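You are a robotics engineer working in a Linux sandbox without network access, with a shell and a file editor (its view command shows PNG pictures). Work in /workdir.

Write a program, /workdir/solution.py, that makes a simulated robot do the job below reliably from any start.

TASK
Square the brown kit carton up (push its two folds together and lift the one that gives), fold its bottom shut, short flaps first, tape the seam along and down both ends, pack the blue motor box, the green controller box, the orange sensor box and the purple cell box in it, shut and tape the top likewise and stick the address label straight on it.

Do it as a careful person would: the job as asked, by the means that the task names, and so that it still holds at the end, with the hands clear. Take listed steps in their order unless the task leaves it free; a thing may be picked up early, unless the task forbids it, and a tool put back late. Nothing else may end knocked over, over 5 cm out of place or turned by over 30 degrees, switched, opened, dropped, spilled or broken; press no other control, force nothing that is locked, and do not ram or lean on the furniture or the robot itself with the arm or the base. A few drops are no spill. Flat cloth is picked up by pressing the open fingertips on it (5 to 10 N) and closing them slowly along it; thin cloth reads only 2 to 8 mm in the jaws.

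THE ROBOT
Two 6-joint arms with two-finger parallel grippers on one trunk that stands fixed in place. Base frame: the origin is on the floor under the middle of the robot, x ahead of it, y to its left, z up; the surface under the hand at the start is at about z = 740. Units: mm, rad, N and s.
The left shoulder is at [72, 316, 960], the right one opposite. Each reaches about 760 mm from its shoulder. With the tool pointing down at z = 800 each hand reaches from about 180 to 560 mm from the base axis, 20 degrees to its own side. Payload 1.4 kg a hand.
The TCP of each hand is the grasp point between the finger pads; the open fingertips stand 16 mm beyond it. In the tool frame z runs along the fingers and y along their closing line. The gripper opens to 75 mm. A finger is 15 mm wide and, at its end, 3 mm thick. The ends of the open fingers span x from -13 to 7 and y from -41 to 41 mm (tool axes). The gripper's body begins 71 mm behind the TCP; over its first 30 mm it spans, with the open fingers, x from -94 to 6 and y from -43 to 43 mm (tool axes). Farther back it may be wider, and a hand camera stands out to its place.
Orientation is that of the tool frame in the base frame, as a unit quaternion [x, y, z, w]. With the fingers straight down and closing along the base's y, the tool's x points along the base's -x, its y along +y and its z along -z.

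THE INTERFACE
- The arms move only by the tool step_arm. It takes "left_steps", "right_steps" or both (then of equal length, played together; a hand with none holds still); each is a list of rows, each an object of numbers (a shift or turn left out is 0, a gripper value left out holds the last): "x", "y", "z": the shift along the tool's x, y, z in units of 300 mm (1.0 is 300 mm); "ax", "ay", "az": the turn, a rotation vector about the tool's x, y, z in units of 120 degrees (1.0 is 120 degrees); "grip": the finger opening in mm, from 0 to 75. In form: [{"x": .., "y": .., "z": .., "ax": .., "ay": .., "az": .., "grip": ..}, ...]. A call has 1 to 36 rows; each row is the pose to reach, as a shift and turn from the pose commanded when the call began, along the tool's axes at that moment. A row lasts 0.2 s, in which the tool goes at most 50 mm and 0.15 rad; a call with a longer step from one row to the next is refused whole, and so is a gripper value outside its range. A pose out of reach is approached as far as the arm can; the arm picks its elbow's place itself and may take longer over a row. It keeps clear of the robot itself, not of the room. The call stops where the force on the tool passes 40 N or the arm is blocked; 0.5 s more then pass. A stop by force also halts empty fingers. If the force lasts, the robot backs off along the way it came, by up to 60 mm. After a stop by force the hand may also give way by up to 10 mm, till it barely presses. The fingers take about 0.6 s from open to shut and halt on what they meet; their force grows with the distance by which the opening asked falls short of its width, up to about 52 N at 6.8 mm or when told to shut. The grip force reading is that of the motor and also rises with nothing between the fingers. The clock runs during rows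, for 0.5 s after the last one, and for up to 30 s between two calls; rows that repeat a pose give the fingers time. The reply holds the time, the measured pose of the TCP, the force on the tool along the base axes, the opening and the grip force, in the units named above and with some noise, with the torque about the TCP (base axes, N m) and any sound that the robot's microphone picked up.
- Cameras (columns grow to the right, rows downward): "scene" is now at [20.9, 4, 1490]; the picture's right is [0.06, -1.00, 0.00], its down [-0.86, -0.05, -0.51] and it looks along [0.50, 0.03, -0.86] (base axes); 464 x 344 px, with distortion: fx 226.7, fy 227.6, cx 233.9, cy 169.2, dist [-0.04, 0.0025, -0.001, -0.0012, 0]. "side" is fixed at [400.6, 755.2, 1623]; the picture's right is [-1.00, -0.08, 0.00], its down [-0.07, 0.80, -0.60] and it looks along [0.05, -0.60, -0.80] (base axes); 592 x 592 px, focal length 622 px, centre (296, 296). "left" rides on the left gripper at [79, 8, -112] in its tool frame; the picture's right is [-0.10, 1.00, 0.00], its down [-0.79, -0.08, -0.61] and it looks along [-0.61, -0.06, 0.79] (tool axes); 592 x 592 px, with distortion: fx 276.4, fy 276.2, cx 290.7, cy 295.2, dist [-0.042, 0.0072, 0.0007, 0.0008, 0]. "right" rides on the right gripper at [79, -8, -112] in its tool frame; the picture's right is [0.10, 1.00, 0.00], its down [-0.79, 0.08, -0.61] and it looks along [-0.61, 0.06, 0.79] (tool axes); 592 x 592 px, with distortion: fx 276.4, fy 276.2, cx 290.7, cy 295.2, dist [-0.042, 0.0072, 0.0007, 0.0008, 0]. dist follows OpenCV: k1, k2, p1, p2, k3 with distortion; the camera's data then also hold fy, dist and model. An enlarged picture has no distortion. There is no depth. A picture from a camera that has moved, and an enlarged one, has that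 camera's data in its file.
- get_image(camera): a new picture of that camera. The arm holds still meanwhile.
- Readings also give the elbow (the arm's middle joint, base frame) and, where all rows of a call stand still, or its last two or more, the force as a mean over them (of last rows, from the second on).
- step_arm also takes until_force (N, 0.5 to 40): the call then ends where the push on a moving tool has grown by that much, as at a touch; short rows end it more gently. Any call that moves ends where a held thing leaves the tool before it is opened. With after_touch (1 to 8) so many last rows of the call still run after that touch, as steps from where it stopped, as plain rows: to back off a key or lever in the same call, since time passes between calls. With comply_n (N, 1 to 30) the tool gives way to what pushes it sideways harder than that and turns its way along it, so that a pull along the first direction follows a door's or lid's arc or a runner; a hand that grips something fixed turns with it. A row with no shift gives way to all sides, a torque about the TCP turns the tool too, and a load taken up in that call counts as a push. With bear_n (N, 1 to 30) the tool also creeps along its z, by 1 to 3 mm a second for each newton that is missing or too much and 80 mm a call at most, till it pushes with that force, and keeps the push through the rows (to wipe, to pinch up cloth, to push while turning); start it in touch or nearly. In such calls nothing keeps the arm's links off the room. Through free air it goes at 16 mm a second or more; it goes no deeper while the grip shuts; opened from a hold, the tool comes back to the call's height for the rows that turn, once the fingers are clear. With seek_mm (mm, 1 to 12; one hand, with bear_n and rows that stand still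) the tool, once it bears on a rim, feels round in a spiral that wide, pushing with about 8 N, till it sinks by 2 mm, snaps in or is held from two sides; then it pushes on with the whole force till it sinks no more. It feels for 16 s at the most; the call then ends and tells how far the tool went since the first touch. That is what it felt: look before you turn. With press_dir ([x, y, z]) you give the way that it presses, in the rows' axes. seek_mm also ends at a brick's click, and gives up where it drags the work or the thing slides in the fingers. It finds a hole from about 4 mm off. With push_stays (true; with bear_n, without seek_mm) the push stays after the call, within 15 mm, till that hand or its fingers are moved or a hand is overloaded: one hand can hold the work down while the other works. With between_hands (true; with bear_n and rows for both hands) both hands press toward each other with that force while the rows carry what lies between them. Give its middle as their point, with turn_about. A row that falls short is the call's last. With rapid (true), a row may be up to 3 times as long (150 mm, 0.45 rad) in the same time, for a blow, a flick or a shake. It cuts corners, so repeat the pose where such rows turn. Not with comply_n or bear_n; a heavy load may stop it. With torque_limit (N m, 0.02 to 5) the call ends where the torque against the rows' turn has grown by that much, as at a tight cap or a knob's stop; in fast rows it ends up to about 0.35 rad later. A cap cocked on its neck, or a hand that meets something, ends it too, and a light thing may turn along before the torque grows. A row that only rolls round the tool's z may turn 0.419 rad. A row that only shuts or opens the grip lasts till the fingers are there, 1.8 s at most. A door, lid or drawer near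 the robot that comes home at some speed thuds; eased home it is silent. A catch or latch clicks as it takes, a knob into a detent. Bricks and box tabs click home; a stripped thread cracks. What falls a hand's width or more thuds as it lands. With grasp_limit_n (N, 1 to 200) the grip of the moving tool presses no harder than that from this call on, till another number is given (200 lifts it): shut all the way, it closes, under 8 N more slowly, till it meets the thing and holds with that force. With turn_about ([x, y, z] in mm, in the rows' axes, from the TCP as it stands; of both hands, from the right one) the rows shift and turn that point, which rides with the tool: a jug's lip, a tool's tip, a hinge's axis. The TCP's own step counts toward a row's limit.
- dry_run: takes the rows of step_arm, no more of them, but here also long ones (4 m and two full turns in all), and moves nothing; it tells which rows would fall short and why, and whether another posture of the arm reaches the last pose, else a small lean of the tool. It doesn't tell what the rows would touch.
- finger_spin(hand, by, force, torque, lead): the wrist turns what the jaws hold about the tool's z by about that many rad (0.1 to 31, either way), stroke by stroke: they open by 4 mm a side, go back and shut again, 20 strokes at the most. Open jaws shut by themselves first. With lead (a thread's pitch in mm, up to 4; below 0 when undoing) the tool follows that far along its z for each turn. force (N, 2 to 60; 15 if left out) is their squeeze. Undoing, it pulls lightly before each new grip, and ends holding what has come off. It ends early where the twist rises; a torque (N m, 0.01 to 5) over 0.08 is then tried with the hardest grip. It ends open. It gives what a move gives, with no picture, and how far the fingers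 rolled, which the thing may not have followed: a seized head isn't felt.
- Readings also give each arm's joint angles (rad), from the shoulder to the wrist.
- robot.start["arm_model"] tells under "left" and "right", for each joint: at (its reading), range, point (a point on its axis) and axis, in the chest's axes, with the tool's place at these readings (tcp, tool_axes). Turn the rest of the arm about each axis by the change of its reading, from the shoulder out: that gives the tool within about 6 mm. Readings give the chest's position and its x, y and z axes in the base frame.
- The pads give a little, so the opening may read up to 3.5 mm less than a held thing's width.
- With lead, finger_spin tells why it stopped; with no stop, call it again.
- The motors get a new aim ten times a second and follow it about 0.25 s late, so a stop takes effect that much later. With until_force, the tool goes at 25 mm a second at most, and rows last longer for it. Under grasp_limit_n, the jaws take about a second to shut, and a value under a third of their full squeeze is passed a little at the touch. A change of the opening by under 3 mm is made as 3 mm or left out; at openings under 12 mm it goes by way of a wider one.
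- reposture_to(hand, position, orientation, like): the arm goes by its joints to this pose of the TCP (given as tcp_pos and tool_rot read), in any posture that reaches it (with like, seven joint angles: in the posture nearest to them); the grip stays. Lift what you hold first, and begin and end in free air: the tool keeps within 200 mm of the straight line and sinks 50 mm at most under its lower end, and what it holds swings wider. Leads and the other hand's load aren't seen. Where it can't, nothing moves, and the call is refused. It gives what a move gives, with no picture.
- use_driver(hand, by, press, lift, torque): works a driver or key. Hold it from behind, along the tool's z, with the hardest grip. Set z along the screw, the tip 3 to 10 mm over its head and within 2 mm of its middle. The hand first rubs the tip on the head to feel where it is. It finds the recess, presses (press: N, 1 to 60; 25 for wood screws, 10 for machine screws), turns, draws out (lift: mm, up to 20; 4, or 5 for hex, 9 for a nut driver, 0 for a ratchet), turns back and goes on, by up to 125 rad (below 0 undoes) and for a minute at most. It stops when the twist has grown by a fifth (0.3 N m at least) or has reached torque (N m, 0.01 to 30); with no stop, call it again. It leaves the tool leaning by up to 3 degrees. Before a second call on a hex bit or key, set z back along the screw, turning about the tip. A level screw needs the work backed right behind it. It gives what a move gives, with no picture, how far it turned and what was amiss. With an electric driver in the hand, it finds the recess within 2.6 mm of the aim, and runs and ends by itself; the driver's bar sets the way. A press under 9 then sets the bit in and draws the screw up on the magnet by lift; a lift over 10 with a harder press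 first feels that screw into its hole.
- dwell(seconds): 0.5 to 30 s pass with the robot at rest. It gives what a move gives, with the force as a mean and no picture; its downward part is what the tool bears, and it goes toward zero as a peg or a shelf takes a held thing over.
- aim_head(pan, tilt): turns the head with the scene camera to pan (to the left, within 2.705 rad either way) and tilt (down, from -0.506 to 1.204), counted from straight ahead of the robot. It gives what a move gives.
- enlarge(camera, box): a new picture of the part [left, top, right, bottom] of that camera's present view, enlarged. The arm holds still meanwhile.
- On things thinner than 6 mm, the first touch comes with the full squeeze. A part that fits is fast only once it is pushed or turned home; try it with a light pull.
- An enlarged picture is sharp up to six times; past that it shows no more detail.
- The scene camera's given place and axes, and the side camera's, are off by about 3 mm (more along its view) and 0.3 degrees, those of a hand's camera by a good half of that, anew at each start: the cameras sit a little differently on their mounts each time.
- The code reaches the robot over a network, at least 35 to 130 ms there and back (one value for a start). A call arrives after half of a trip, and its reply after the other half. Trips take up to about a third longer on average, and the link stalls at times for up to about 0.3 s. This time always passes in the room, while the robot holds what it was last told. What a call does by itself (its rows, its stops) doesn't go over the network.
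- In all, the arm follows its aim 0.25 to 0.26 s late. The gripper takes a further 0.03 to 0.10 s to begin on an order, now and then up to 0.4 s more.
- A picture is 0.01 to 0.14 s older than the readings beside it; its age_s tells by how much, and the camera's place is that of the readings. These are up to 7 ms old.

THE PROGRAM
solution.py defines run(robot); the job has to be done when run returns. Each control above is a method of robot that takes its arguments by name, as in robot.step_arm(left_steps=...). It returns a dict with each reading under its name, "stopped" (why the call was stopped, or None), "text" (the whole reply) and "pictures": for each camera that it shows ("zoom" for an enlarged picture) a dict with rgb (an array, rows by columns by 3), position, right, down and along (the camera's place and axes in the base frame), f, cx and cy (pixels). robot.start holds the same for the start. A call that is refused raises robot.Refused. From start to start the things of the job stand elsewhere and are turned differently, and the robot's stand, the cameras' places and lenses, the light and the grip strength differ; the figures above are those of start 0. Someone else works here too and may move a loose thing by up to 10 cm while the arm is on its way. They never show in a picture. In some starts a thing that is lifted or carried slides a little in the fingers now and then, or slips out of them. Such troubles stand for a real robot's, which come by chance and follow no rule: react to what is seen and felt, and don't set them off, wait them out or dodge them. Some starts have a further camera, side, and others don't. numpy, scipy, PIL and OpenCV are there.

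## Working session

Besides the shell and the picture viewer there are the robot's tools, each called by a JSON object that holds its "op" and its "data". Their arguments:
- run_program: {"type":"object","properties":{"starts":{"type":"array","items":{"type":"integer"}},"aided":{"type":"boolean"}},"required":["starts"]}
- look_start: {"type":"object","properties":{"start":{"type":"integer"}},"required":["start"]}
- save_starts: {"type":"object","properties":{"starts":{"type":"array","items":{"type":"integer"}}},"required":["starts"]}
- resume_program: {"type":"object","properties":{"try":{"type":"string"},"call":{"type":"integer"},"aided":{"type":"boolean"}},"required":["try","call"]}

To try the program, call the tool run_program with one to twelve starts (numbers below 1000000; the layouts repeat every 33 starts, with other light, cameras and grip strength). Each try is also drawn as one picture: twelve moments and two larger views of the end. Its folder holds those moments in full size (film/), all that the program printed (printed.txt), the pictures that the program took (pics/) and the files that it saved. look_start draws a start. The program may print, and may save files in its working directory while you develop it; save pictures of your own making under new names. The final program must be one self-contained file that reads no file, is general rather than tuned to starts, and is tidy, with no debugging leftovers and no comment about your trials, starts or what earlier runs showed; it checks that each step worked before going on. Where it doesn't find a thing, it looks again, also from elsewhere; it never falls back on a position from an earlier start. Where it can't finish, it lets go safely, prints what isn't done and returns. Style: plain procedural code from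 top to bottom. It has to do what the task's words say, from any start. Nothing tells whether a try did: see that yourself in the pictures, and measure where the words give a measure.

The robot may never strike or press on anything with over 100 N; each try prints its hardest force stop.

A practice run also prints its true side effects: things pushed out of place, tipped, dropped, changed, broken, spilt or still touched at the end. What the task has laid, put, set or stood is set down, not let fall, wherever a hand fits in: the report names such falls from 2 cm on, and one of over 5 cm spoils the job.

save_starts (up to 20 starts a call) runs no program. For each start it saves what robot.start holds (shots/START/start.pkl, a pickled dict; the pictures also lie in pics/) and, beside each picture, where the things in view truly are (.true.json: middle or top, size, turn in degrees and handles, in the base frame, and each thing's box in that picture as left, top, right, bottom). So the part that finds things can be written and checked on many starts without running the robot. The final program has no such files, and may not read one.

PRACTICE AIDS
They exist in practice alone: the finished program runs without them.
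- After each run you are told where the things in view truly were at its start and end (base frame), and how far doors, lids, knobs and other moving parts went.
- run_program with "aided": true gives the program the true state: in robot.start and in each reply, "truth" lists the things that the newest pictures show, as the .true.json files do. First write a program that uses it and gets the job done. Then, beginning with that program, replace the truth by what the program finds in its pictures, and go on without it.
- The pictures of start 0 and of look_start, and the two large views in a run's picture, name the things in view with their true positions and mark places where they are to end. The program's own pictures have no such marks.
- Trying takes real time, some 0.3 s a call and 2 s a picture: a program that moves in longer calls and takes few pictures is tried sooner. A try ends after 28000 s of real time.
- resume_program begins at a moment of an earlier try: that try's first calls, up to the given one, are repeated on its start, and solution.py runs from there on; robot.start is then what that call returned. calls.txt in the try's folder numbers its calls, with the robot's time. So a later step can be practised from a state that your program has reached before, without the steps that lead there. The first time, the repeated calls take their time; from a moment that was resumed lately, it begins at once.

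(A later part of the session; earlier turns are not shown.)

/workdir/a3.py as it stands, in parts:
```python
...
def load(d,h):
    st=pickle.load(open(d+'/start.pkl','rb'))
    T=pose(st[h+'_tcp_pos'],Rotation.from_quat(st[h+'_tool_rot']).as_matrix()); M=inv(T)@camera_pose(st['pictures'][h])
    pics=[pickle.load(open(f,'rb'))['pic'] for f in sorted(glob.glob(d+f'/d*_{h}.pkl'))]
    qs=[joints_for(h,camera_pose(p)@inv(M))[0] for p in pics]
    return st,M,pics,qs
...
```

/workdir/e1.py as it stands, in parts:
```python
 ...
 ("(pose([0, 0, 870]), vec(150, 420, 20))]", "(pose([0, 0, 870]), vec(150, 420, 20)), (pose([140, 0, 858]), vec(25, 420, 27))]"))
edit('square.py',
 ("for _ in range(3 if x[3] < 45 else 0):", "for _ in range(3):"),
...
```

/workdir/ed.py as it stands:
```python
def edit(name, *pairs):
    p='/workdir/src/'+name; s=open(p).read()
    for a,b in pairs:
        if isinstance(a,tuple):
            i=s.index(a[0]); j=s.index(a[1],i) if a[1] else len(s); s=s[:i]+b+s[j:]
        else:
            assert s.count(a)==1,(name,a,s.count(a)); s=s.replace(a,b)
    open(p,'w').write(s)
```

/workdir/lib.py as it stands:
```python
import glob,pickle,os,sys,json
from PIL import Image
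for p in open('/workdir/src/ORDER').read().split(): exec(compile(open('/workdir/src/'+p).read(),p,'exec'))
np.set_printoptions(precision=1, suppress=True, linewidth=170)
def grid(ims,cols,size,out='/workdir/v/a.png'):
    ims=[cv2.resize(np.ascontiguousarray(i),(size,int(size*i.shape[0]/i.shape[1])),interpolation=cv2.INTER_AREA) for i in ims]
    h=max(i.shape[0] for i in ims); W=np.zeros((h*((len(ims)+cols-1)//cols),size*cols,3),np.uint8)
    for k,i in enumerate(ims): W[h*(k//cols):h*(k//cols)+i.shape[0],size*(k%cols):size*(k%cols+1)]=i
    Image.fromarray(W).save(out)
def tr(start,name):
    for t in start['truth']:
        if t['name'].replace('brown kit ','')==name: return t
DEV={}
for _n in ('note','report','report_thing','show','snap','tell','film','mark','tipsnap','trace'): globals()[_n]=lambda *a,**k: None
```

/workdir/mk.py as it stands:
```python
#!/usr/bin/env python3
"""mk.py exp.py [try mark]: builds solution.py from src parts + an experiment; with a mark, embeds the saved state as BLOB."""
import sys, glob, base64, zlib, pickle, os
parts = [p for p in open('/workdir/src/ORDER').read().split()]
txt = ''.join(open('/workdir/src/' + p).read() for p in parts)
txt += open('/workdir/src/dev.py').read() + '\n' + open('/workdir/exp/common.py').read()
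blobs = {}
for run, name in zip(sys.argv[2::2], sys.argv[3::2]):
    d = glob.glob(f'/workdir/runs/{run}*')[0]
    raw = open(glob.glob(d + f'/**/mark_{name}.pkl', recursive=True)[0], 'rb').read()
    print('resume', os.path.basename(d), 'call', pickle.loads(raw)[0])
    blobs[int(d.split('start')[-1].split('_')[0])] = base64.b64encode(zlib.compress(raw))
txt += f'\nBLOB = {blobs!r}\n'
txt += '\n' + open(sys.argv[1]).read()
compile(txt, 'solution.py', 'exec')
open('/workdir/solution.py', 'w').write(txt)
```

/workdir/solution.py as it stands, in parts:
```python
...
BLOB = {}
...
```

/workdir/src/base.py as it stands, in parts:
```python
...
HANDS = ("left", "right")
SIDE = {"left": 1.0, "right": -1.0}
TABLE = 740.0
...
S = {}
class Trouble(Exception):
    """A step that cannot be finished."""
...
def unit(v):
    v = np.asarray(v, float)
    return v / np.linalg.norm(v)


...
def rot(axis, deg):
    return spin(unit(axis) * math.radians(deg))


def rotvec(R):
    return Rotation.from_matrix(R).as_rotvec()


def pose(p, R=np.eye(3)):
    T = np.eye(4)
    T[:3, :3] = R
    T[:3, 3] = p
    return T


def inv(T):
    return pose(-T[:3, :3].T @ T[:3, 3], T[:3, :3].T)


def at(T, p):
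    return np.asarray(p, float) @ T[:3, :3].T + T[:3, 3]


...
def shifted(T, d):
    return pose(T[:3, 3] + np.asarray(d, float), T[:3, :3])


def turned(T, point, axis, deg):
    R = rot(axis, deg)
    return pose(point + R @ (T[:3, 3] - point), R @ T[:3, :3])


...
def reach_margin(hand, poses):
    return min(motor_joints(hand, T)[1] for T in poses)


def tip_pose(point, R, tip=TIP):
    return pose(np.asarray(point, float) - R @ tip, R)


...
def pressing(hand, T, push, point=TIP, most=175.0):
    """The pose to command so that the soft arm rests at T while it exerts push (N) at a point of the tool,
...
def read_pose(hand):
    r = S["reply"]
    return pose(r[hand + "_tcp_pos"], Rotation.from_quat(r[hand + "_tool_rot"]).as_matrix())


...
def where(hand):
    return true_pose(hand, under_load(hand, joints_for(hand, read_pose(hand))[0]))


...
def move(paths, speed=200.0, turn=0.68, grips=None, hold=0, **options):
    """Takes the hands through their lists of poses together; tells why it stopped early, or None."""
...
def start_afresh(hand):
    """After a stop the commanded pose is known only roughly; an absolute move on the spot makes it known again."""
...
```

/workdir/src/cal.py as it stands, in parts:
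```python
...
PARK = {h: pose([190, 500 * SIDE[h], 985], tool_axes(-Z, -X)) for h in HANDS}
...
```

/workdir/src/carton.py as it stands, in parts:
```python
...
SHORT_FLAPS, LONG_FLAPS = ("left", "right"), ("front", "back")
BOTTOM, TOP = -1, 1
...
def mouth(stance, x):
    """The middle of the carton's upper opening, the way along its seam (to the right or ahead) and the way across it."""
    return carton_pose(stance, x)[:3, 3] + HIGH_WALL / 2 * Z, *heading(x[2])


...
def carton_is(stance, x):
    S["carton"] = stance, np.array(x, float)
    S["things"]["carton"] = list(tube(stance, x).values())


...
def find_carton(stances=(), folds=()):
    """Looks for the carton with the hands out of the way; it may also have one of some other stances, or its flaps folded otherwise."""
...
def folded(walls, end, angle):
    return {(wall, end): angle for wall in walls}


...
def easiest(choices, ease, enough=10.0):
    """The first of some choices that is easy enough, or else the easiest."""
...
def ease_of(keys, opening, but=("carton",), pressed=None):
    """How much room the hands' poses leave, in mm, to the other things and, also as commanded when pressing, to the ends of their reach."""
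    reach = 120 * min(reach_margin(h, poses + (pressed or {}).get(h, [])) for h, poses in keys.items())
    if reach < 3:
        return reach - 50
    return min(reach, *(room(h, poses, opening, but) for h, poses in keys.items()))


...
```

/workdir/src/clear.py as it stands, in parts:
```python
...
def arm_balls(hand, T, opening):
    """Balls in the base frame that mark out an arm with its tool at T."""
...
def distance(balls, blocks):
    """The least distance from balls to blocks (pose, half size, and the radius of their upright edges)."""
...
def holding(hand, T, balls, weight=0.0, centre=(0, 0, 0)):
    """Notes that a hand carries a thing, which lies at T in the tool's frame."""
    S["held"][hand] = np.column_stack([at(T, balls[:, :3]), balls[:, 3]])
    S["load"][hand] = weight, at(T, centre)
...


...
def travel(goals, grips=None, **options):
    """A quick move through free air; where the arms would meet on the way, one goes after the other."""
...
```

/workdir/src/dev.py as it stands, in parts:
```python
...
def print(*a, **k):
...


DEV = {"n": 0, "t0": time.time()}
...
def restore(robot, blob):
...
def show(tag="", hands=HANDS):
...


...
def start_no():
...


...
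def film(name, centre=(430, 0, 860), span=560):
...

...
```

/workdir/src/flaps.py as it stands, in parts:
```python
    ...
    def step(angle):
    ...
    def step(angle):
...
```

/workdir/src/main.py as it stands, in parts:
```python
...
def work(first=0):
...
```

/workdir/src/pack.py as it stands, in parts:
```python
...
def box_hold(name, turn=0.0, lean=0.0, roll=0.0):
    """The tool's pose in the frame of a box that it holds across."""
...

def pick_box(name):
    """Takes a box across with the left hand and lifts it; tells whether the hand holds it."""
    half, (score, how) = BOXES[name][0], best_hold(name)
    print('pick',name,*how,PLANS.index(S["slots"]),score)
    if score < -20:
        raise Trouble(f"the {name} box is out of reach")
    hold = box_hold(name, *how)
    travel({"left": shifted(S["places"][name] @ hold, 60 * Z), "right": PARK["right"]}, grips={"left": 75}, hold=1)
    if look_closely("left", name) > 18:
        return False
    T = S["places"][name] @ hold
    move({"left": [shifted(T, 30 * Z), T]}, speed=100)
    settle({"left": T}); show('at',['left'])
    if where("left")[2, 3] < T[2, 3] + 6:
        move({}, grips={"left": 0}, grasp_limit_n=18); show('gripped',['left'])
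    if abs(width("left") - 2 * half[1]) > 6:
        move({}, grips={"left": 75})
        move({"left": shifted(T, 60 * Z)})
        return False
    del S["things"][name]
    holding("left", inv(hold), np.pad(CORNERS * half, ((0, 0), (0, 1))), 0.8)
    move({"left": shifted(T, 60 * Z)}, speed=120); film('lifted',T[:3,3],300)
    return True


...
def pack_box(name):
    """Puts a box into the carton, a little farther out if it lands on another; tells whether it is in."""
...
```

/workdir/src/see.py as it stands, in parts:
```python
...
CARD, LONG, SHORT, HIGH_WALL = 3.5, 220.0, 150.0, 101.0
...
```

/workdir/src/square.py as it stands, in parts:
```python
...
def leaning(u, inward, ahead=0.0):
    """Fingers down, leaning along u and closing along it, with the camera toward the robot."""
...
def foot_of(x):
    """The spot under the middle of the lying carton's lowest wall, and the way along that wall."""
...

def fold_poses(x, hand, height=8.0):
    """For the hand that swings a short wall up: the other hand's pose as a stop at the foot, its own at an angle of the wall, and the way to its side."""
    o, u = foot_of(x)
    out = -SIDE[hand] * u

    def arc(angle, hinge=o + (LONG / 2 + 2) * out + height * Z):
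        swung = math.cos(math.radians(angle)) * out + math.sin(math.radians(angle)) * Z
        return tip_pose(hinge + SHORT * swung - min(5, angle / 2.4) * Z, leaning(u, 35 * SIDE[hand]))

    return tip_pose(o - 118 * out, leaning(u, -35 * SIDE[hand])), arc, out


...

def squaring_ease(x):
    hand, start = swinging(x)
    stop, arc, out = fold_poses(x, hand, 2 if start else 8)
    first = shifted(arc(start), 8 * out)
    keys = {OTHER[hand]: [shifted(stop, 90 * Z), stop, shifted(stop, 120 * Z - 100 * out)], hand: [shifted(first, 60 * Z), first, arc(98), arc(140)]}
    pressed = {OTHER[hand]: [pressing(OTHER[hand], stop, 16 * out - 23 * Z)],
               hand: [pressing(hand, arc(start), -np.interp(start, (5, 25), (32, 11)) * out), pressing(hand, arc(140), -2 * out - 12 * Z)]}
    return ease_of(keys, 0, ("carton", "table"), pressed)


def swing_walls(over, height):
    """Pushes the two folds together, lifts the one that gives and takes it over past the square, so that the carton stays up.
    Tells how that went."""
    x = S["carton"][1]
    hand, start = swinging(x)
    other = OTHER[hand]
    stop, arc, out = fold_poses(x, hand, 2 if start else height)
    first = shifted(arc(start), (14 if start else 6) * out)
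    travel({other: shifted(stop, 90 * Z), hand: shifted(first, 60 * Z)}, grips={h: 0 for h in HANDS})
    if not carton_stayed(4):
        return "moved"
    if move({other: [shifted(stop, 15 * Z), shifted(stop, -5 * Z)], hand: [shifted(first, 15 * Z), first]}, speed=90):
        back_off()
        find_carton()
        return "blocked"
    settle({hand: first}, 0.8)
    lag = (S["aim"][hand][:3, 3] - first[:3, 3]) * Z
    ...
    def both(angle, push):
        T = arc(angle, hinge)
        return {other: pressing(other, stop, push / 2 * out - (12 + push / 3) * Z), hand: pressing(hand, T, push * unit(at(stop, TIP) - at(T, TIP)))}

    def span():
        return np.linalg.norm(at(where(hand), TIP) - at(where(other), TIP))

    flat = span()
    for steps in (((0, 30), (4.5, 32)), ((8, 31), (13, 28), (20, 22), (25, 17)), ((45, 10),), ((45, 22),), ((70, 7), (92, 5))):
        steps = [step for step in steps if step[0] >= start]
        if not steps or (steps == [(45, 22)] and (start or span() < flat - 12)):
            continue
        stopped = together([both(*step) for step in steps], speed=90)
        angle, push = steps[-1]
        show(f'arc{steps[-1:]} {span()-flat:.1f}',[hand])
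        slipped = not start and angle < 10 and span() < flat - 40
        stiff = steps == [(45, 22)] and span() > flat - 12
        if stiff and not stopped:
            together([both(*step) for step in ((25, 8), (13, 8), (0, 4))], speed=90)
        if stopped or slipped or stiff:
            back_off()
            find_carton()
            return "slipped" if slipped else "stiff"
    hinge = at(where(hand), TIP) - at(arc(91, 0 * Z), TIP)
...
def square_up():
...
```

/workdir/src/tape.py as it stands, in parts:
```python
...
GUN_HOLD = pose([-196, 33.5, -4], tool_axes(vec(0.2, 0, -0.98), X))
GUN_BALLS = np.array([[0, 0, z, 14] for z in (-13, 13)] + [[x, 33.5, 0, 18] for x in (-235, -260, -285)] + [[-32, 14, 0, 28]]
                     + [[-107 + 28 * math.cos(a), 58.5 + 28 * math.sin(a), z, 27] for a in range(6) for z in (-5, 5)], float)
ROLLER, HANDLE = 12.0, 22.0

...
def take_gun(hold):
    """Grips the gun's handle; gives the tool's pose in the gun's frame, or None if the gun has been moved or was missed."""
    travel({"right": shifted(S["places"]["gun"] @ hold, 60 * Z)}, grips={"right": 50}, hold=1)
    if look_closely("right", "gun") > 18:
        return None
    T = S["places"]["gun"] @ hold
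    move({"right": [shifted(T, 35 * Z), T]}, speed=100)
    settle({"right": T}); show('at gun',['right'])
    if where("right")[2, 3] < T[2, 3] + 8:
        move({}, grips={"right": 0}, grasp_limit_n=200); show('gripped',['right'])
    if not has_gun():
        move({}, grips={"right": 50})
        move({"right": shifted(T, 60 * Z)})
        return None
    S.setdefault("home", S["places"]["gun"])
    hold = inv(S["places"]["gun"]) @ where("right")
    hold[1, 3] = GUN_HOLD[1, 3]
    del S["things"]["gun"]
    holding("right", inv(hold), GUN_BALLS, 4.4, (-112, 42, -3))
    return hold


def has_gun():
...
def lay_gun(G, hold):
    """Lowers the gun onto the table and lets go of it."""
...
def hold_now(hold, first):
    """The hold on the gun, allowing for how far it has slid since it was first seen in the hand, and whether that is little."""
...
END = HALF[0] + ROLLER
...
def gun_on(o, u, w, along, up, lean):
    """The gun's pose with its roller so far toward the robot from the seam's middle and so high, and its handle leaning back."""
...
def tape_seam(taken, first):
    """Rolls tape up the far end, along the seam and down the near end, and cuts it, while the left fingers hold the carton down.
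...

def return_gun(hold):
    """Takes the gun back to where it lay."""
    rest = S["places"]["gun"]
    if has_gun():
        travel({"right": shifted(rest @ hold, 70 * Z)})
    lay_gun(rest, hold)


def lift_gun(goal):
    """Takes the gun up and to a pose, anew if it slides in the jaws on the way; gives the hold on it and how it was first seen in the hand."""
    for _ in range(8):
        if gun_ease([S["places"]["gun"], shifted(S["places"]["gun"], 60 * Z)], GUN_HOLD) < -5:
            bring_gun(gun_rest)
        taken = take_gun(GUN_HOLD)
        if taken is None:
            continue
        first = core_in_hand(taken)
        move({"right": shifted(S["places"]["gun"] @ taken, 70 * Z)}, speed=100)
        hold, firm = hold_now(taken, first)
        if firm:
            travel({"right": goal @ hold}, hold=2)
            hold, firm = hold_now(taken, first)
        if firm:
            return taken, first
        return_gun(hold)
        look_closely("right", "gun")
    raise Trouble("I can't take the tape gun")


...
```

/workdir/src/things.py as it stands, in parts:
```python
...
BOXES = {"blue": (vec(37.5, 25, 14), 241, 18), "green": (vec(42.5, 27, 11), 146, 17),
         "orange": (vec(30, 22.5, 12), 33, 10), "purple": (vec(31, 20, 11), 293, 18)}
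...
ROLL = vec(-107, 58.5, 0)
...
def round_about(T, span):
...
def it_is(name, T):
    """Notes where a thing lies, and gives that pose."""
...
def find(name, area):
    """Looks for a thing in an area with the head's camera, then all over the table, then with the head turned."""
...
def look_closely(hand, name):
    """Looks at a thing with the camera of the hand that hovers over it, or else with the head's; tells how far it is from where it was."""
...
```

```bash
cd /workdir; ls runs/099_start306/pics | tail -12; python3 - <<'E'
from lib import *
import glob
from PIL import Image
fs=sorted(glob.glob('runs/099_start306/pics/*_right.png'))[-3:]
print(fs)
ims=[np.array(Image.open(f).convert('RGB')) for f in fs]
Image.fromarray(np.hstack(ims)).save('v/a.png')
E
grep -h "in hand" runs/09[0-9]_*/out.txt | awk '{gsub(/[\[\]]/," "); if ($3*$3+$4*$4>16 || $5*$5>25 || $6<0.8) print}' | head -70; grep -c "in hand" runs/09[0-9]_*/out.txt | awk -F: '{s+=$2} END{print s}'
```

```text
429_zoom.json
429_zoom.png
432_zoom.json
432_zoom.png
455_right.json
455_right.png
460_right.json
460_right.png
462_right.json
462_right.png
465_right.json
465_right.png
['runs/099_start306/pics/460_right.png', 'runs/099_start306/pics/462_right.png', 'runs/099_start306/pics/465_right.png']
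in hand   1.3 -5.2  0.   0.9252497175904325
in hand   3. -7. -0.  0.8955747289882227
in hand   2.5 -5.8  0.7  0.9427125511903821
in hand   3.  -4.5  0.   0.9678670819143516
in hand   4.5 -5.5 -0.   0.9662417492315293
in hand   1.  -4.2 -0.7  0.9325914366702454
in hand   1.2 -5.   0.4  0.970396136552482
in hand   0.8 -4.8  0.   0.9539683034019416
in hand   1.5 -4.5 -0.   0.9797628645661611
in hand   1.5 -7.5  0.   0.8927603041184695
in hand   1.5 -4.8  1.1  0.9695619086071946
in hand  -10.5  14.5  17.3  0.9613319895732299
in hand   3.8 -5.2 -0.   0.9733685096353231
in hand   3.5 -4.5  0.4  0.9731143636699963
in hand   9.8 -9.2  6.   0.9671030357975948
in hand   3.5 -4.8  0.   0.9509048710428543
in hand   2.8 -4.   0.   0.9544784480462403
in hand   3.  -5.7  0.   0.9596017427012205
in hand   4.2 -6.2 -0.   0.9631094083673073
in hand   4. -2. -0.  0.9690059887530995
in hand  -1.  5. -0.  0.9906838657761181
in hand  1.  4.2 0.   0.9961402352128816
in hand   4.2 -2.5 -0.   0.9805605909345664
in hand   1.  -9.3  0.   0.928387713371266
in hand   1.5 -7.5 -0.   0.9548142258596735
in hand    4. -10.   0.  0.916647389600984
in hand   4.  -8.5  0.   0.9582169224088014
in hand   2.5 -8.  -0.   0.8832975472723595
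in hand   1.7 -6.5 -0.   0.893646263885301
in hand   2.  -7.   1.5  0.9336272908393259
in hand   1.   7.4 -5.   0.8992300075413842
in hand   0.8  7.2 -6.5  0.9102316631727769
in hand   2.   7.3 -5.5  0.9153355842997896
in hand   1.   7.4 -5.4  0.9064193477517942
in hand   1.3  8.8 -5.1  0.907962645558627
in hand   0.5  7.1 -6.3  0.9068549644552633
in hand   1.   7.4 -5.4  0.9084725674379873
in hand   0.7  6.5 -6.1  0.9278064864145726
in hand  -0.1  4.6 -2.   0.9353396976769967
in hand  -0.6  4.9 -2.4  0.9390080413422321
in hand   2.   7.3 -5.1  0.9419274436272725
in hand   2.   7.1 -4.4  0.9449560527823839
in hand   2.2  6.5 -5.   0.9451057408772576
in hand   1.8  5.8 -2.8  0.9824763353143455
in hand   3.8  3.5 -5.   0.9767558858917585
in hand   3.8  3.6 -4.8  0.9779792161106838
in hand   4.  4. -6.  0.9562554550503848
in hand   4.2  4.4 -4.4  0.9800698342176835
in hand   2.8  6.7 -4.   0.9709298481621484
in hand   3.   6.7 -4.6  0.9683370984468797
in hand   2.9  6.5 -3.3  0.9629326902613433
in hand   2.7  6.4 -3.1  0.979734226275039
in hand   1.8  5.1 -4.8  0.9848744628500139
in hand   2.   5.2 -4.9  0.9836424559800434
in hand   2.2  6.2 -3.8  0.954995552623517
in hand   2.5  5.2 -3.5  0.9860106600178182
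in hand   2.3  5.7 -4.6  0.9550399462575923
in hand   2.3  5.7 -5.8  0.9539956751641254
in hand   2.5  5.5 -4.9  0.945403631802263
in hand   2.9  4.6 -5.   0.9830827026332827
in hand   2.9  4.6 -5.4  0.9821808664964551
in hand   3.1  5.  -5.1  0.9701556324283792
in hand   3.   3.6 -5.   0.9884406615132516
in hand   1.2  4.  -1.5  0.9750099164464904
in hand   2.3  4.9 -7.   0.9802959878885993
in hand   2.4  4.6 -6.2  0.9807126342783297
in hand   2.1  5.8 -5.4  0.9472067871354556
in hand   2.5  5.5 -4.5  0.9869962867235876
in hand  -0.5  7.1 -0.5  0.8853260938450619
in hand  -1.   8.   3.8  0.8740309053453802
452
```

View /workdir/v/a.png

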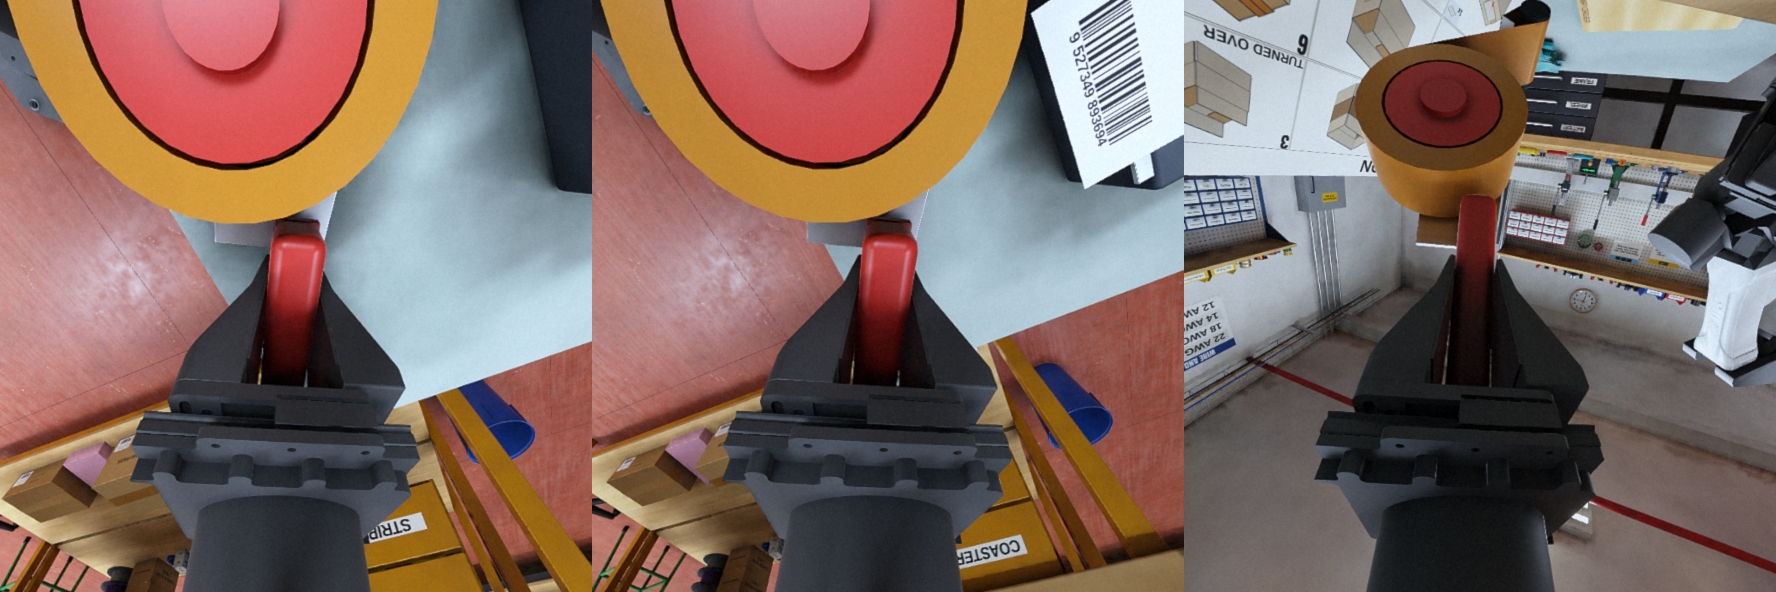

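```bash
cd /workdir; cat src/clear.py; sed -n '/^def easiest/,$p' src/carton.py; cat lay.py | head -40
```

```text
# ---------------------------------------------------------------- keeping clear

def hand_balls(opening):
    """Balls (x, y, z, radius in the tool frame) that mark out a hand."""
    balls = []
    for z, back, thick in ((16, -10, 3), (0, -22, 6), (-17, -40, 12), (-32, -60, 20), (-43, -96, 27), (-66, -96, 27)):
        balls += [(x, s * (opening / 2 + thick), z, 0) for s in (-1, 1) for x in np.linspace(back, 6, 1 + math.ceil((6 - back) / 26))]
    balls += [(x, y, -74, 10) for x in (-85, -57, -30, -3) for y in (-34, 0, 34)]
    balls += [(-44, 0, z, 31) for z in (-105, -135, -165, -185)]
    return np.array(balls + [(10, 0, -118, 8), (40, 0, -118, 8), (79, 0, -117, 23)], float)


def arm_balls(hand, T, opening):
    """Balls in the base frame that mark out an arm with its tool at T."""
    points, axes, _ = chain(hand, joints_for(hand, T)[0])
    links = [np.column_stack([np.linspace(points[i], points[i + 1], n), np.full(n, r)]) for i, n, r in ((1, 7, 45), (2, 7, 42), (3, 3, 36))]
    wrist_motor = [*(points[4] + 58 * SIDE[hand] * axes[4]), 31]
    own = np.vstack([hand_balls(opening), S["held"].get(hand, np.zeros((0, 4)))])
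    return np.vstack([np.column_stack([at(T, own[:, :3]), own[:, 3]]), *links, wrist_motor])


def distance(balls, blocks):
    """The least distance from balls to blocks (pose, half size, and the radius of their upright edges)."""
    least = 1000.0
    for T, half, *radius in blocks:
        r = radius[0] if radius else 0.0
        d = np.abs((balls[:, :3] - T[:3, 3]) @ T[:3, :3]) - half + (r, r, 0)
        d = np.column_stack([np.linalg.norm(np.maximum(d[:, :2], 0), axis=1) + np.minimum(d[:, :2].max(1), 0) - r, d[:, 2]])
        least = min(least, (np.linalg.norm(np.maximum(d, 0), axis=1) + np.minimum(d.max(1), 0) - balls[:, 3]).min())
    return least


def between(a, b):
    return (np.linalg.norm(a[:, None, :3] - b[None, :, :3], axis=2) - a[:, 3:] - b[:, 3]).min()


def blocks_but(names):
    return [block for name, blocks in S["things"].items() if name not in names for block in blocks]


def holding(hand, T, balls, weight=0.0, centre=(0, 0, 0)):
    """Notes that a hand carries a thing, which lies at T in the tool's frame."""
    S["held"][hand] = np.column_stack([at(T, balls[:, :3]), balls[:, 3]])
    S["load"][hand] = weight, at(T, centre)
    S["taken at"][hand] = where(hand)


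def room(hand, poses, opening=None, but=()):
    """How near an arm comes to the things on the table, but for some, at these poses."""
    opening = width(hand) if opening is None else opening
    return distance(np.vstack([arm_balls(hand, T, opening) for T in poses]), blocks_but(but))


def route(hand, B, opening):
    """Poses on a way by the joints to B, with the arm raised as far as the things in between need."""
    a, b = motor_joints(hand, S["aim"][hand])[0], motor_joints(hand, B)[0]
    enough = min(25, room(hand, [S["aim"][hand]], opening), room(hand, [B], opening)) - 3
    best = -1000, [B]
    for lifts in sorted(itertools.product((0, 0.15, 0.3, 0.5), repeat=2), key=sum):
        raised = [np.clip(q + lift * vec(0, -0.7, -0.6, 0.5, 0, 0), np.minimum(q, LOW + 0.15), np.maximum(q, HIGH - 0.15))
                  for q, lift in zip((a, b), lifts)]
        stops = [a, *raised, b]
        path = [true_pose(hand, p + (q - p) * t) for p, q in zip(stops, stops[1:])
                for t in np.linspace(0, 1, 1 + math.ceil(np.abs(q - p).max() / 0.11))[1:]][:-1] + [B]
        if reach_margin(hand, path) >= 0:
            best = max(best, (room(hand, path, opening), path), key=lambda c: c[0])
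            if best[0] >= enough:
                break
    if best[0] < enough: print('tight route',hand,best[0],enough)
    return best[1]


def travel(goals, grips=None, **options):
    """A quick move through free air; where the arms would meet on the way, one goes after the other."""
    for h in S["stopped"] & set(goals):
        start_afresh(h)
    opening = {h: max(width(h), (grips or {}).get(h, 0)) for h in HANDS}
    paths = {h: route(h, T, opening[h]) for h, T in goals.items()}
    plans = [[paths]]
    if len(paths) == 2:
        plans += [[{h: paths[h]} for h in order] for order in (HANDS, HANDS[::-1])]

    def apart(plan):
        now, least = dict(S["aim"]), 30.0
        for part in plan:
            for k in range(max(map(len, part.values()))):
                now.update({h: p[min(k, len(p) - 1)] for h, p in part.items()})
                least = min(least, between(*(arm_balls(h, now[h], opening[h]) for h in HANDS)))
        return least

    for part in max(plans, key=apart):
        stop = move(part, speed=380, turn=1.2, grips=grips, **options)
        if stop:
            return stop
def easiest(choices, ease, enough=10.0):
    """The first of some choices that is easy enough, or else the easiest."""
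    best = -math.inf, None
    for choice in choices:
        best = max(best, (ease(choice), choice), key=lambda b: b[0])
        if best[0] >= enough:
            break
    return best


def ease_of(keys, opening, but=("carton",), pressed=None):
    """How much room the hands' poses leave, in mm, to the other things and, also as commanded when pressing, to the ends of their reach."""
    reach = 120 * min(reach_margin(h, poses + (pressed or {}).get(h, [])) for h, poses in keys.items())
    if reach < 3:
        return reach - 50
    return min(reach, *(room(h, poses, opening, but) for h, poses in keys.items()))


def by_hand(steps):
    return {h: [step[h] for step in steps] for h in steps[0]}


def together(steps, **options):
    return move(by_hand(steps), **options)


def back_off(hands=HANDS):
    """Takes the hands off whatever they press on, back along the fingers and up."""
    now = {h: where(h) for h in hands}
    move(now, speed=120)
    for h, T in now.items():
        away = [shifted(T, d) for d in (45 * Z - 35 * T[:3, 2], 25 * Z - 25 * T[:3, 2], 30 * Z, -30 * T[:3, 2], 0 * Z)]
        now[h] = easiest(away, lambda T: reach_margin(h, [T]), 0.02)[1]
    move(now, speed=120)
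from lib import *
A=pickle.load(open('/workdir/v/all.pkl','rb'))
def blank():
    S['error']={h:np.zeros(12) for h in HANDS}; S['load'],S['held'],S['places'],S['flaps']={},{},{},{}
    S['things']={"table": [(pose([600, 0, TABLE - 50]), vec(450, 900, 50))],"stand":STAND}
    S['reply']={h+'_width':40 for h in HANDS}; S['aim']=dict(PARK)
def layout(k):
    blank(); L=A[k]; r=np.random.default_rng(k)
    f=L['address label']; it_is('label',pose(f['centre'],rot(Z,f['yaw']+90)))
    g=L.get('red tape gun') or {'centre':[f['centre'][0]-55+r.uniform(-25,25),f['centre'][1]+160+r.uniform(-10,25),769],'yaw':r.uniform(-7,8)}
    it_is('gun',pose(g['centre'],rot(Z,g['yaw']))@pose([141.5,-50.5,0]))
    for n in L:
        if n.endswith(' box') and 'goal' not in n: it_is(n.split()[0],pose(L[n]['centre'],rot(Z,L[n]['yaw']+90)))
    note_board()
    if os.path.exists('/workdir/v/edges.pkl'):
        E,F=pickle.load(open('/workdir/v/edges.pkl','rb')); S['edge']=E[k]; S['things']['easel']=F[k]
        foot=at(F[k][0][0],[-20,0,-150])[0]
        if foot>E[k]+440: S['things']['easel']=[(shifted(F[k][0][0],(E[k]+400-foot)*X),F[k][0][1])]
    c=L.get('brown kit carton') or {'centre':[450,60,742],'yaw':-90}
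    T=on_table([*c['centre'][:2],c['yaw']])
    if 'red tape gun' not in L:
        balls=lambda G:np.column_stack([at(G,GUN_BALLS[:,:3]),GUN_BALLS[:,3]])*(1,1,0,1)+(0,0,745,0)
        while distance(balls(S['places']['gun']),list(panels(T,2).values()))<20: it_is('gun',shifted(S['places']['gun'],-4*Y))
    return T
def plan(extra=(),balls=(),text=''):
    """A plan of the table: x up, y left."""
    im=np.full((330,640,3),255,np.uint8); P=lambda p:np.int32(np.stack([320-np.asarray(p)[...,1]*0.45,330-(np.asarray(p)[...,0]-100)*0.45],-1))
    cv2.line(im,P([S['edge'],700]),P([S['edge'],-700]),(0,0,0),1)
    for y in range(-600,601,100): cv2.line(im,P([100,y]),P([830,y]),(225,225,225),1)
    for x in range(200,801,100): cv2.line(im,P([x,700]),P([x,-700]),(225,225,225),1)
    for name,blocks in list(S['things'].items())+list(extra):
        if name=='table': continue
        col={'gun':(220,0,0),'carton':(170,110,40),'label':(0,0,200),'board':(200,160,0)}.get(name,(90,90,90))
        for T,half,*r in blocks:
            if r: cv2.circle(im,P(T[:3,3]),int(r[0]*.45),col,1)
            else: cv2.polylines(im,[cv2.convexHull(P(at(T,CORNERS*half)))],True,col,1)
    for b in balls:
        if b[2]-b[3]<820: cv2.circle(im,P(b),max(1,int(b[3]*.45)),(0,160,0),1)
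    cv2.putText(im,text,(4,14),0,0.45,(0,0,0),1); return im
```

```bash
cd /workdir; cat > t1.py <<'E'
from lib import *
import pickle
n,st=pickle.load(open('runs/099_start299/mark_orange.pkl','rb')); S.update(st)
print({k:np.round(v[0][0][:3,3]) for k,v in S['things'].items()}, S['edge'])
it_is('purple',pose([606.2,213.2,759],rot(Z,-172.5)))
for turn in (0,180):
  for lean in (-32,-24,-12,0,12,24,32):
    out=[]
    for roll in (-21,0,21):
        T=S['places']['purple']@box_hold('purple',turn,lean,roll)
        ks=[T,shifted(T,60*Z)]
        out.append(f"{120*reach_margin('left',ks):6.0f} {min(distance(arm_balls('left',K,75),S['things']['easel']) for K in ks):5.0f} {ease_of({'left':ks},75,('purple','table')):5.0f}")
    print(turn,lean,' | '.join(out))
E
python3 t1.py
```

```text
{'table': array([600.,   0., 690.]), 'stand': array([ -30.,    0., 1100.]), 'carton': array([479.,   1., 792.]), 'label': array([ 496., -458.,  815.]), 'purple': array([489., 223., 759.]), 'board': array([544., 273., 740.]), 'easel': array([788.,   0., 855.]), 'gun': array([ 421., -403.,  769.])} 273.0
0 -32    -29    23   -79 |     -8    41   -58 |      9    42    -8
0 -24    -55    10  -105 |    -34    27   -84 |    -17    28   -67
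0 -12    -91    -8  -141 |    -72     7  -122 |    -57     9  -107
0 0   -124   -17  -174 |   -107    -9  -157 |    -95    -8  -145
0 12   -154   -23  -204 |   -139   -20  -189 |   -130   -19  -180
0 24   -179   -27  -229 |   -167   -30  -217 |   -161   -30  -211
0 32   -194   -46  -244 |   -185   -39  -235 |   -180   -39  -230
180 -32   -124    30  -174 |    -98    30  -148 |    -71    24  -121
180 -24   -116    49  -166 |    -95    49  -145 |    -72    42  -122
180 -12   -104    79  -154 |    -92    78  -142 |    -76    69  -126
180 0    -92    89  -142 |    -90    84  -140 |    -83    82  -133
180 12    -82    88  -132 |    -90    82  -140 |    -93    80  -143
180 24    -75    87  -125 |    -92    81  -142 |   -106    78  -156
180 32    -72    86  -122 |    -95    81  -145 |   -116    77  -166
```

```bash
cd /workdir; cp -r src src_bak5; python3 - <<'E'
from ed import edit
edit('square.py',
(('def fold_poses(x, hand, height=8.0):','def squaring_ease(x):'),
'''FORK = 26.0


def swinging(x):
    """The hand that has to swing the walls toward the square, and the angle at which its wall stands."""
    return ("left", 180 - x[3]) if x[3] > 90 else ("right", x[3] * (x[3] > 3.8))


def fold_poses(x, height=8.0):
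    """The pose of the hand that stops the carton at its foot, that of the swinging hand at an angle of its wall, and the way to its side.
    Shut fingers push on a flat carton's fold; a fold that has risen is taken between the open fingertips."""
    (o, u), (hand, start) = foot_of(x), swinging(x)
    out = -SIDE[hand] * u

    def arc(angle, hinge=o + (LONG / 2 + 2) * out + (7 if start else height) * Z):
        fold = hinge + SHORT * (math.cos(math.radians(angle)) * out + math.sin(math.radians(angle)) * Z)
        if start:
            fold = fold - FORK * (0.41 + 0.57 / math.tan(math.radians(np.clip(angle, 55, 110)))) * out - 0.29 * FORK * Z
            fold[2] = max(fold[2], TABLE + 12)
        return tip_pose(fold - min(5, angle / 2.4) * (not start) * Z, leaning(u, 35 * SIDE[hand]))

    return tip_pose(o - 118 * out, leaning(u, -35 * SIDE[hand])), arc, out


'''),
('''    stop, arc, out = fold_poses(x, hand, 2 if start else 8)
    first = shifted(arc(start), 8 * out)''','''    stop, arc, out = fold_poses(x)
    first = shifted(arc(start), (28 if start else 8) * out)'''),
('-np.interp(start, (5, 25), (32, 11)) * out','(-10 if start else -32) * out'),
('''    stop, arc, out = fold_poses(x, hand, 2 if start else height)
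    first = shifted(arc(start), (14 if start else 6) * out)
    travel({other: shifted(stop, 90 * Z), hand: shifted(first, 60 * Z)}, grips={h: 0 for h in HANDS})''',
'''    stop, arc, out = fold_poses(x, height)
    first = shifted(arc(start), (14 if start else 6) * out)
    travel({other: shifted(stop, 90 * Z), hand: shifted(first, 60 * Z)}, grips={other: 0, hand: FORK * (start > 0)})'''),
('''    for steps in (((0, 30), (4.5, 32)), ((8, 31), (13, 28), (20, 22), (25, 17)), ((45, 10),), ((45, 22),), ((70, 7), (92, 5))):
        steps = [step for step in steps if step[0] >= start]
        if not steps or (steps == [(45, 22)] and (start or span() < flat - 12)):
            continue
''','''    from_flat = [[(0, 30), (4.5, 32)], [(8, 31), (13, 28), (20, 22), (25, 17)], [(45, 10)], [(45, 22)], [(70, 7), (92, 5)]]
    risen = [[(angle, 10 - angle / 18) for angle in np.linspace(start, 92, 6)]]
    for steps in risen if start else from_flat:
        if steps == [(45, 22)] and span() < flat - 12:
            continue
'''),
('''        angle, push = steps[-1]
''',''),
("slipped = not start and angle < 10 and span() < flat - 40","slipped = steps == from_flat[0] and span() < flat - 40"),
)
edit('tape.py',
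(('def return_gun(hold):','def lift_gun(goal):'),
'''def return_gun(hold):
    """Takes the gun back to where it lay. If its head has sunk in the jaws, that is set down first, and the handle lowered round it."""
    rest, level = S["places"]["gun"], pose(hold[:3, 3], GUN_HOLD[:3, :3])
    if has_gun():
        holding("right", inv(hold), GUN_BALLS, *GUN_WEIGHT)
        sunk = max(0.0, math.degrees(rotvec(level[:3, :3] @ hold[:3, :3].T)[1]))
        tilted = [turned(rest, at(rest, [ROLLER, 0, -26]), rest[:3, 1], sunk * k) for k in np.linspace(1, 0, 2 + int(sunk / 10))[:-1]]
        way = [pose(at(G, hold[:3, 3]), (rest @ level)[:3, :3]) for G in tilted]
        travel({"right": shifted(way[0], 70 * Z)})
        if sunk > 8:
            move({"right": way}, speed=70); show('pivoted',['right']); film('pivoted',rest[:3,3],500)
    lay_gun(rest, level)


'''),
('''ROLLER, HANDLE = 12.0, 22.0''','''GUN_WEIGHT, ROLLER, HANDLE = (4.4, (-112, 42, -3)), 12.0, 22.0'''),
('GUN_BALLS, 4.4, (-112, 42, -3))','GUN_BALLS, *GUN_WEIGHT)'),
)
edit('pack.py',
('''def pick_box(name):''','''def draw_near(name):
    """Draws a box that lies too far off toward the left shoulder, with a fingertip on its top."""
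    top = at(S["places"][name], BOXES[name][0] * Z)
    u = unit((top - (60, 300, 0)) * (1, 1, 0))

    def way(lean):
        return [tip_pose(top - back * u + up * Z, leaning(u, lean)) for back, up in ((0, 45), (0, 0), (70, 0), (70, 45))]

    score, lean = easiest((20, 30, 40, 50, 58), lambda lean: ease_of({"left": way(lean)}, 0, (name, "table")), 12)
    if score < 0:
        raise Trouble(f"the {name} box is out of reach")
    over, on, near, off = way(lean)
    travel({"left": over}, grips={"left": 0})
    move({"left": [on, pressing("left", on, -4 * Z), pressing("left", near, -4 * Z - 2 * u)]}, speed=70); show('drawn',['left'])
    move({"left": [where("left"), off]}, speed=100)
    find(name, round_about(near, 200))


def pick_box(name):'''),
('''        raise Trouble(f"the {name} box is out of reach")
    hold =''','''        draw_near(name)
        return False
    hold ='''))
E
cat > t1.py <<'E'
from lib import *
rest=pose([300,-500,769],rot(Z,60))@pose([141.5,-50.5,0])
core=pose(ROLL + 27.5 * Z, rot(X, 90))
first=inv(GUN_HOLD)@core
slid=pose([-3.2,-92.7,0],rot(Z,-48))
hold=GUN_HOLD@first@inv(first@slid)
level=pose(hold[:3,3],GUN_HOLD[:3,:3])
sunk=math.degrees(rotvec(level[:3, :3] @ hold[:3, :3].T)[1]); print(sunk,hold[:3,3])
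G=turned(rest, at(rest, [ROLLER, 0, -26]), rest[:3, 1], sunk)
print((G@hold).round(2), (rest@level).round(2))
E
python3 t1.py; sed -n '/^def find_carton/,/^def easiest/p' src/carton.py
```

```text
48.00000000000001 [-209.9   33.5    4.7]
[[   0.5    0.9    0.1  328.6]
 [   0.8   -0.5    0.2 -484.4]
 [   0.2   -0.    -1.   928.4]
 [   0.     0.     0.     1. ]] [[   0.5    0.9    0.1  280.5]
 [   0.8   -0.5    0.2 -567.7]
 [   0.2    0.    -1.   773.7]
 [   0.     0.     0.     1. ]]
def find_carton(stances=(), folds=()):
    """Looks for the carton with the hands out of the way; it may also have one of some other stances, or its flaps folded otherwise."""
    travel(PARK)
    stance, x = S["carton"]
    shapes = [(stance, S["flaps"])] + [(other, S["flaps"]) for other in stances] + [(stance, {**S["flaps"], **fold}) for fold in folds]
    for tilt, span in ((None, 230), (0.95, 400), (1.15, 400)):
        if tilt:
            call("aim_head", pan=0.0, tilt=tilt)
            picture("scene")
        pic = carton_picture(span)
        found = [(*match_carton(pic, *shape, x, span > 230), *shape) for shape in shapes if shape[0] == stance]
        if max(f[1] for f in found) < 0.75:
            found += [(*match_carton(pic, *shape, x, True), *shape) for shape in shapes]
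        seen, share, standing, flaps = max(found, key=lambda f: f[1] - 0.002 * abs(f[0][2] - x[2]) + 0.02 * (f[3] is S["flaps"]))
        report(standing, seen, share)
        if share > 0.6:
            S["flaps"], S["carton picture"] = flaps, pic
            return carton_is(standing, seen)
    raise Trouble("I can't find the carton")


def folded(walls, end, angle):
    return {(wall, end): angle for wall in walls}


def carton_stayed(within=6.0):
    """Looks past the hands whether the carton's outline is still where it was when it was found; if not, finds it anew."""
    (stance, x), old = S["carton"], S["carton picture"]

    def outline_in(pic):
        seen, [(good, count)] = fit([pic], lambda x: ([pic["C"]], list(tube(stance, x).values())), x, (6, 6, 3, 0.5), (10, 6, 3, 3), near=2.3)
        return seen, (good + 1) / (count + 1)

    seen, share = outline_in(carton_picture(230))
    was, usual = outline_in(dict(old, hidden=old["hidden"] | behind_arms(old)))
    print(f"[{DEV['n']}] stayed {seen-x} {share:.2f} was {was-x} {usual:.2f}")
    if share >= min(0.6, 0.7 * usual) and min(np.abs((seen - at_first) * (1, 1, 2, 0)).max() for at_first in (x, was)) < within:
        return True
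    find_carton()
    return False


def easiest(choices, ease, enough=10.0):
```

```bash
cd /workdir; python3 - <<'E'
from ed import edit
edit('clear.py',('''    S["held"][hand] = np.column_stack([at(T, balls[:, :3]), balls[:, 3]])
    S["load"][hand] = weight, at(T, centre)
    S["taken at"][hand] = where(hand)
''','''    if hand not in S["held"]:
        S["taken at"][hand] = where(hand)
    S["held"][hand] = np.column_stack([at(T, balls[:, :3]), balls[:, 3]])
    S["load"][hand] = weight, at(T, centre)
'''))
E
grep -E "^(71|84|94) " runs/099_start302/calls.txt
cat > exp/r1.py <<'E'
def afresh(hands=HANDS):
    for h in hands:
        S['sent'][h]=read_pose(h); S['aim'][h]=where(h); start_afresh(h)
def run(robot):
    restore(robot,BLOB); DEV['film']=True; t=robot.start['t']
    if start_no()==302:
        afresh()
        carton_is('lying',[389.7,-41.3,-90,35.3] if t<85 else [445,-51.9,-92.1,5.7] if t<105 else [429.5,-19.4,-91,18.9]); find_carton()
        print('ease',squaring_ease(S['carton'][1]))
        print(swing_walls(133,8.5))
        if t<85:
            print(swing_walls(146,8.5))
        square_up()
        print('done',S['carton'])
    if start_no()==306:
        afresh(['right'])
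        rest=it_is('gun',pose([330.7,-499.1,769],rot(Z,60.4))@pose([141.5,-50.5,0])); del S['things']['gun']
        holding('right',inv(GUN_HOLD),GUN_BALLS,*GUN_WEIGHT); S['taken at']['right']=rest@GUN_HOLD
        first=inv(GUN_HOLD)@pose(ROLL + 27.5 * Z, rot(X, 90))
        hold,firm=hold_now(GUN_HOLD,first); film('hanging',(500,-200,900),600)
        return_gun(hold); film('laid',rest[:3,3],500)
        look_closely('right','gun')
        o, u, w = mouth(*S["carton"])
        taken, first = lift_gun(shifted(gun_on(o, u, w, -END - 30, -20, 3), -60 * w))
        caught = tape_seam(taken, first)
        move({"left": [where("left"), shifted(where("left"), 65 * Z)]}, speed=120)
        travel({"left": PARK["left"]})
        return_gun(hold_now(taken, first)[0])
        find_carton(folds=[folded(LONG_FLAPS, TOP, 50)]); print(caught,S['flaps'])
        work(7)
    if start_no()==299:
        afresh(); find_carton(); find('purple',round_about(S['places']['purple'],250))
        for attempt in range(4):
            if pack_box('purple'): break
        find_carton()
E
./mk.py exp/r1.py 099_start302 step0 099_start306 long1 099_start299 orange
```

```text
71 81.7 s enlarge
84 98.2 s enlarge
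94 113.6 s enlarge
resume 099_start302 call 56
resume 099_start306 call 408
resume 099_start299 call 324
```

{"op": "resume_program", "data": {"try": "099_start302", "call": 71, "aided": true}}

```text
start 302: the program crashed; ended at 599 s after 300 calls; force stops 9, the hardest at 40 N; side effects: camp goods was pushed out of place; picture: runs/100_start302/film.png
truly, at the start (base frame, mm): brown kit carton middle [395.0, -30.0, 742.0], turned -92.0 degrees; blue motor box middle [240.0, 245.0, 762.0], turned 82.0 degrees; brown kit carton inside top [351.0, -29.0, 818.0], turned -92.0 degrees; green controller box middle [263.0, 343.0, 759.0], turned 75.0 degrees; orange sensor box middle [346.0, 224.0, 760.0], turned 73.0 degrees; purple cell box middle [368.0, 322.0, 759.0], turned 84.0 degrees; address label middle [440.0, -536.0, 815.0], turned -88.0 degrees; order board middle [307.0, 283.0, 744.0], turned 79.0 degrees; red tape gun middle [372.0, -389.0, 769.0], turned -2.0 degrees; brown kit carton left bottom flap middle [311.0, 7.0, 748.0], turned to 0.0 degrees (shut 90.0, open 0.0); brown kit carton left wall middle [396.0, 5.0, 748.0], turned to 2.0 degrees (shut 90.0, open 0.0); label feeder middle [466.0, -535.0, 777.0], turned -88.0 degrees; brown kit carton front bottom flap middle [306.0, -28.0, 742.0], turned to 0.0 degrees (shut 90.0, open 0.0); brown kit carton left top flap middle [481.0, 2.0, 748.0], turned to 0.0 degrees (shut 90.0, open 0.0); brown kit carton right bottom flap middle [305.0, -213.0, 744.0], turned to -0.0 degrees (shut 90.0, open 0.0); brown kit carton front top flap middle [484.0, -33.0, 742.0], turned to 0.0 degrees (shut 90.0, open 0.0)
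truly, at the end (base frame, mm): brown kit carton middle [459.0, 136.0, 742.0], turned -88.0 degrees; blue motor box middle [223.0, 354.0, 762.0], turned 102.0 degrees; brown kit carton inside top [415.0, 135.0, 818.0], turned -88.0 degrees; green controller box middle [212.0, 453.0, 759.0], turned 94.0 degrees; orange sensor box middle [329.0, 368.0, 760.0], turned 92.0 degrees; purple cell box middle [319.0, 467.0, 759.0], turned 103.0 degrees; address label middle [440.0, -536.0, 815.0], turned -88.0 degrees; red tape gun middle [240.0, -526.0, 769.0], turned 47.0 degrees; order board middle [272.0, 413.0, 744.0], turned 99.0 degrees; label feeder middle [466.0, -535.0, 777.0], turned -88.0 degrees; brown kit carton left bottom flap middle [373.0, 169.0, 753.0], turned to -0.0 degrees (shut 90.0, open 0.0)
truly, parts that move: brown kit carton left bottom flap turns from 90 (shut) to 0 (open) degrees: 0 at the start, -0.1 to 0.1 on the way, -0 at the end; brown kit carton left wall turns from 90 (shut) to 0 (open) degrees: 2 at the start, 2 to 89.7 on the way, 5.4 at the end; brown kit carton front bottom flap turns from 90 (shut) to 0 (open) degrees: 0 at the start, 0 to 1.2 on the way, 0 at the end; brown kit carton left top flap turns from 90 (shut) to 0 (open) degrees: 0 at the start, -0.2 to 0.8 on the way, -0.2 at the end; brown kit carton right bottom flap turns from 90 (shut) to 0 (open) degrees: -0 at the start, -0.1 to -0 on the way, -0 at the end; brown kit carton front top flap turns from 90 (shut) to 0 (open) degrees: 0 at the start, 0 to 0.6 on the way, 0.5 at the end; brown kit carton back bottom flap turns from 90 (shut) to 0 (open) degrees: 0 at the start, 0 to 0.2 on the way, 0.2 at the end; brown kit carton right wall turns from 90 (shut) to 0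 (open) degrees: 2 at the start, 2 to 89.7 on the way, 5.4 at the end
Traceback (most recent call last):
  File "solution.py", line 2537, in run
    square_up()
    ~~~~~~~~~^^
  File "solution.py", line 1370, in square_up
    raise Trouble("the carton doesn't stay square")
<run_path>.Trouble: the carton doesn't stay square
```

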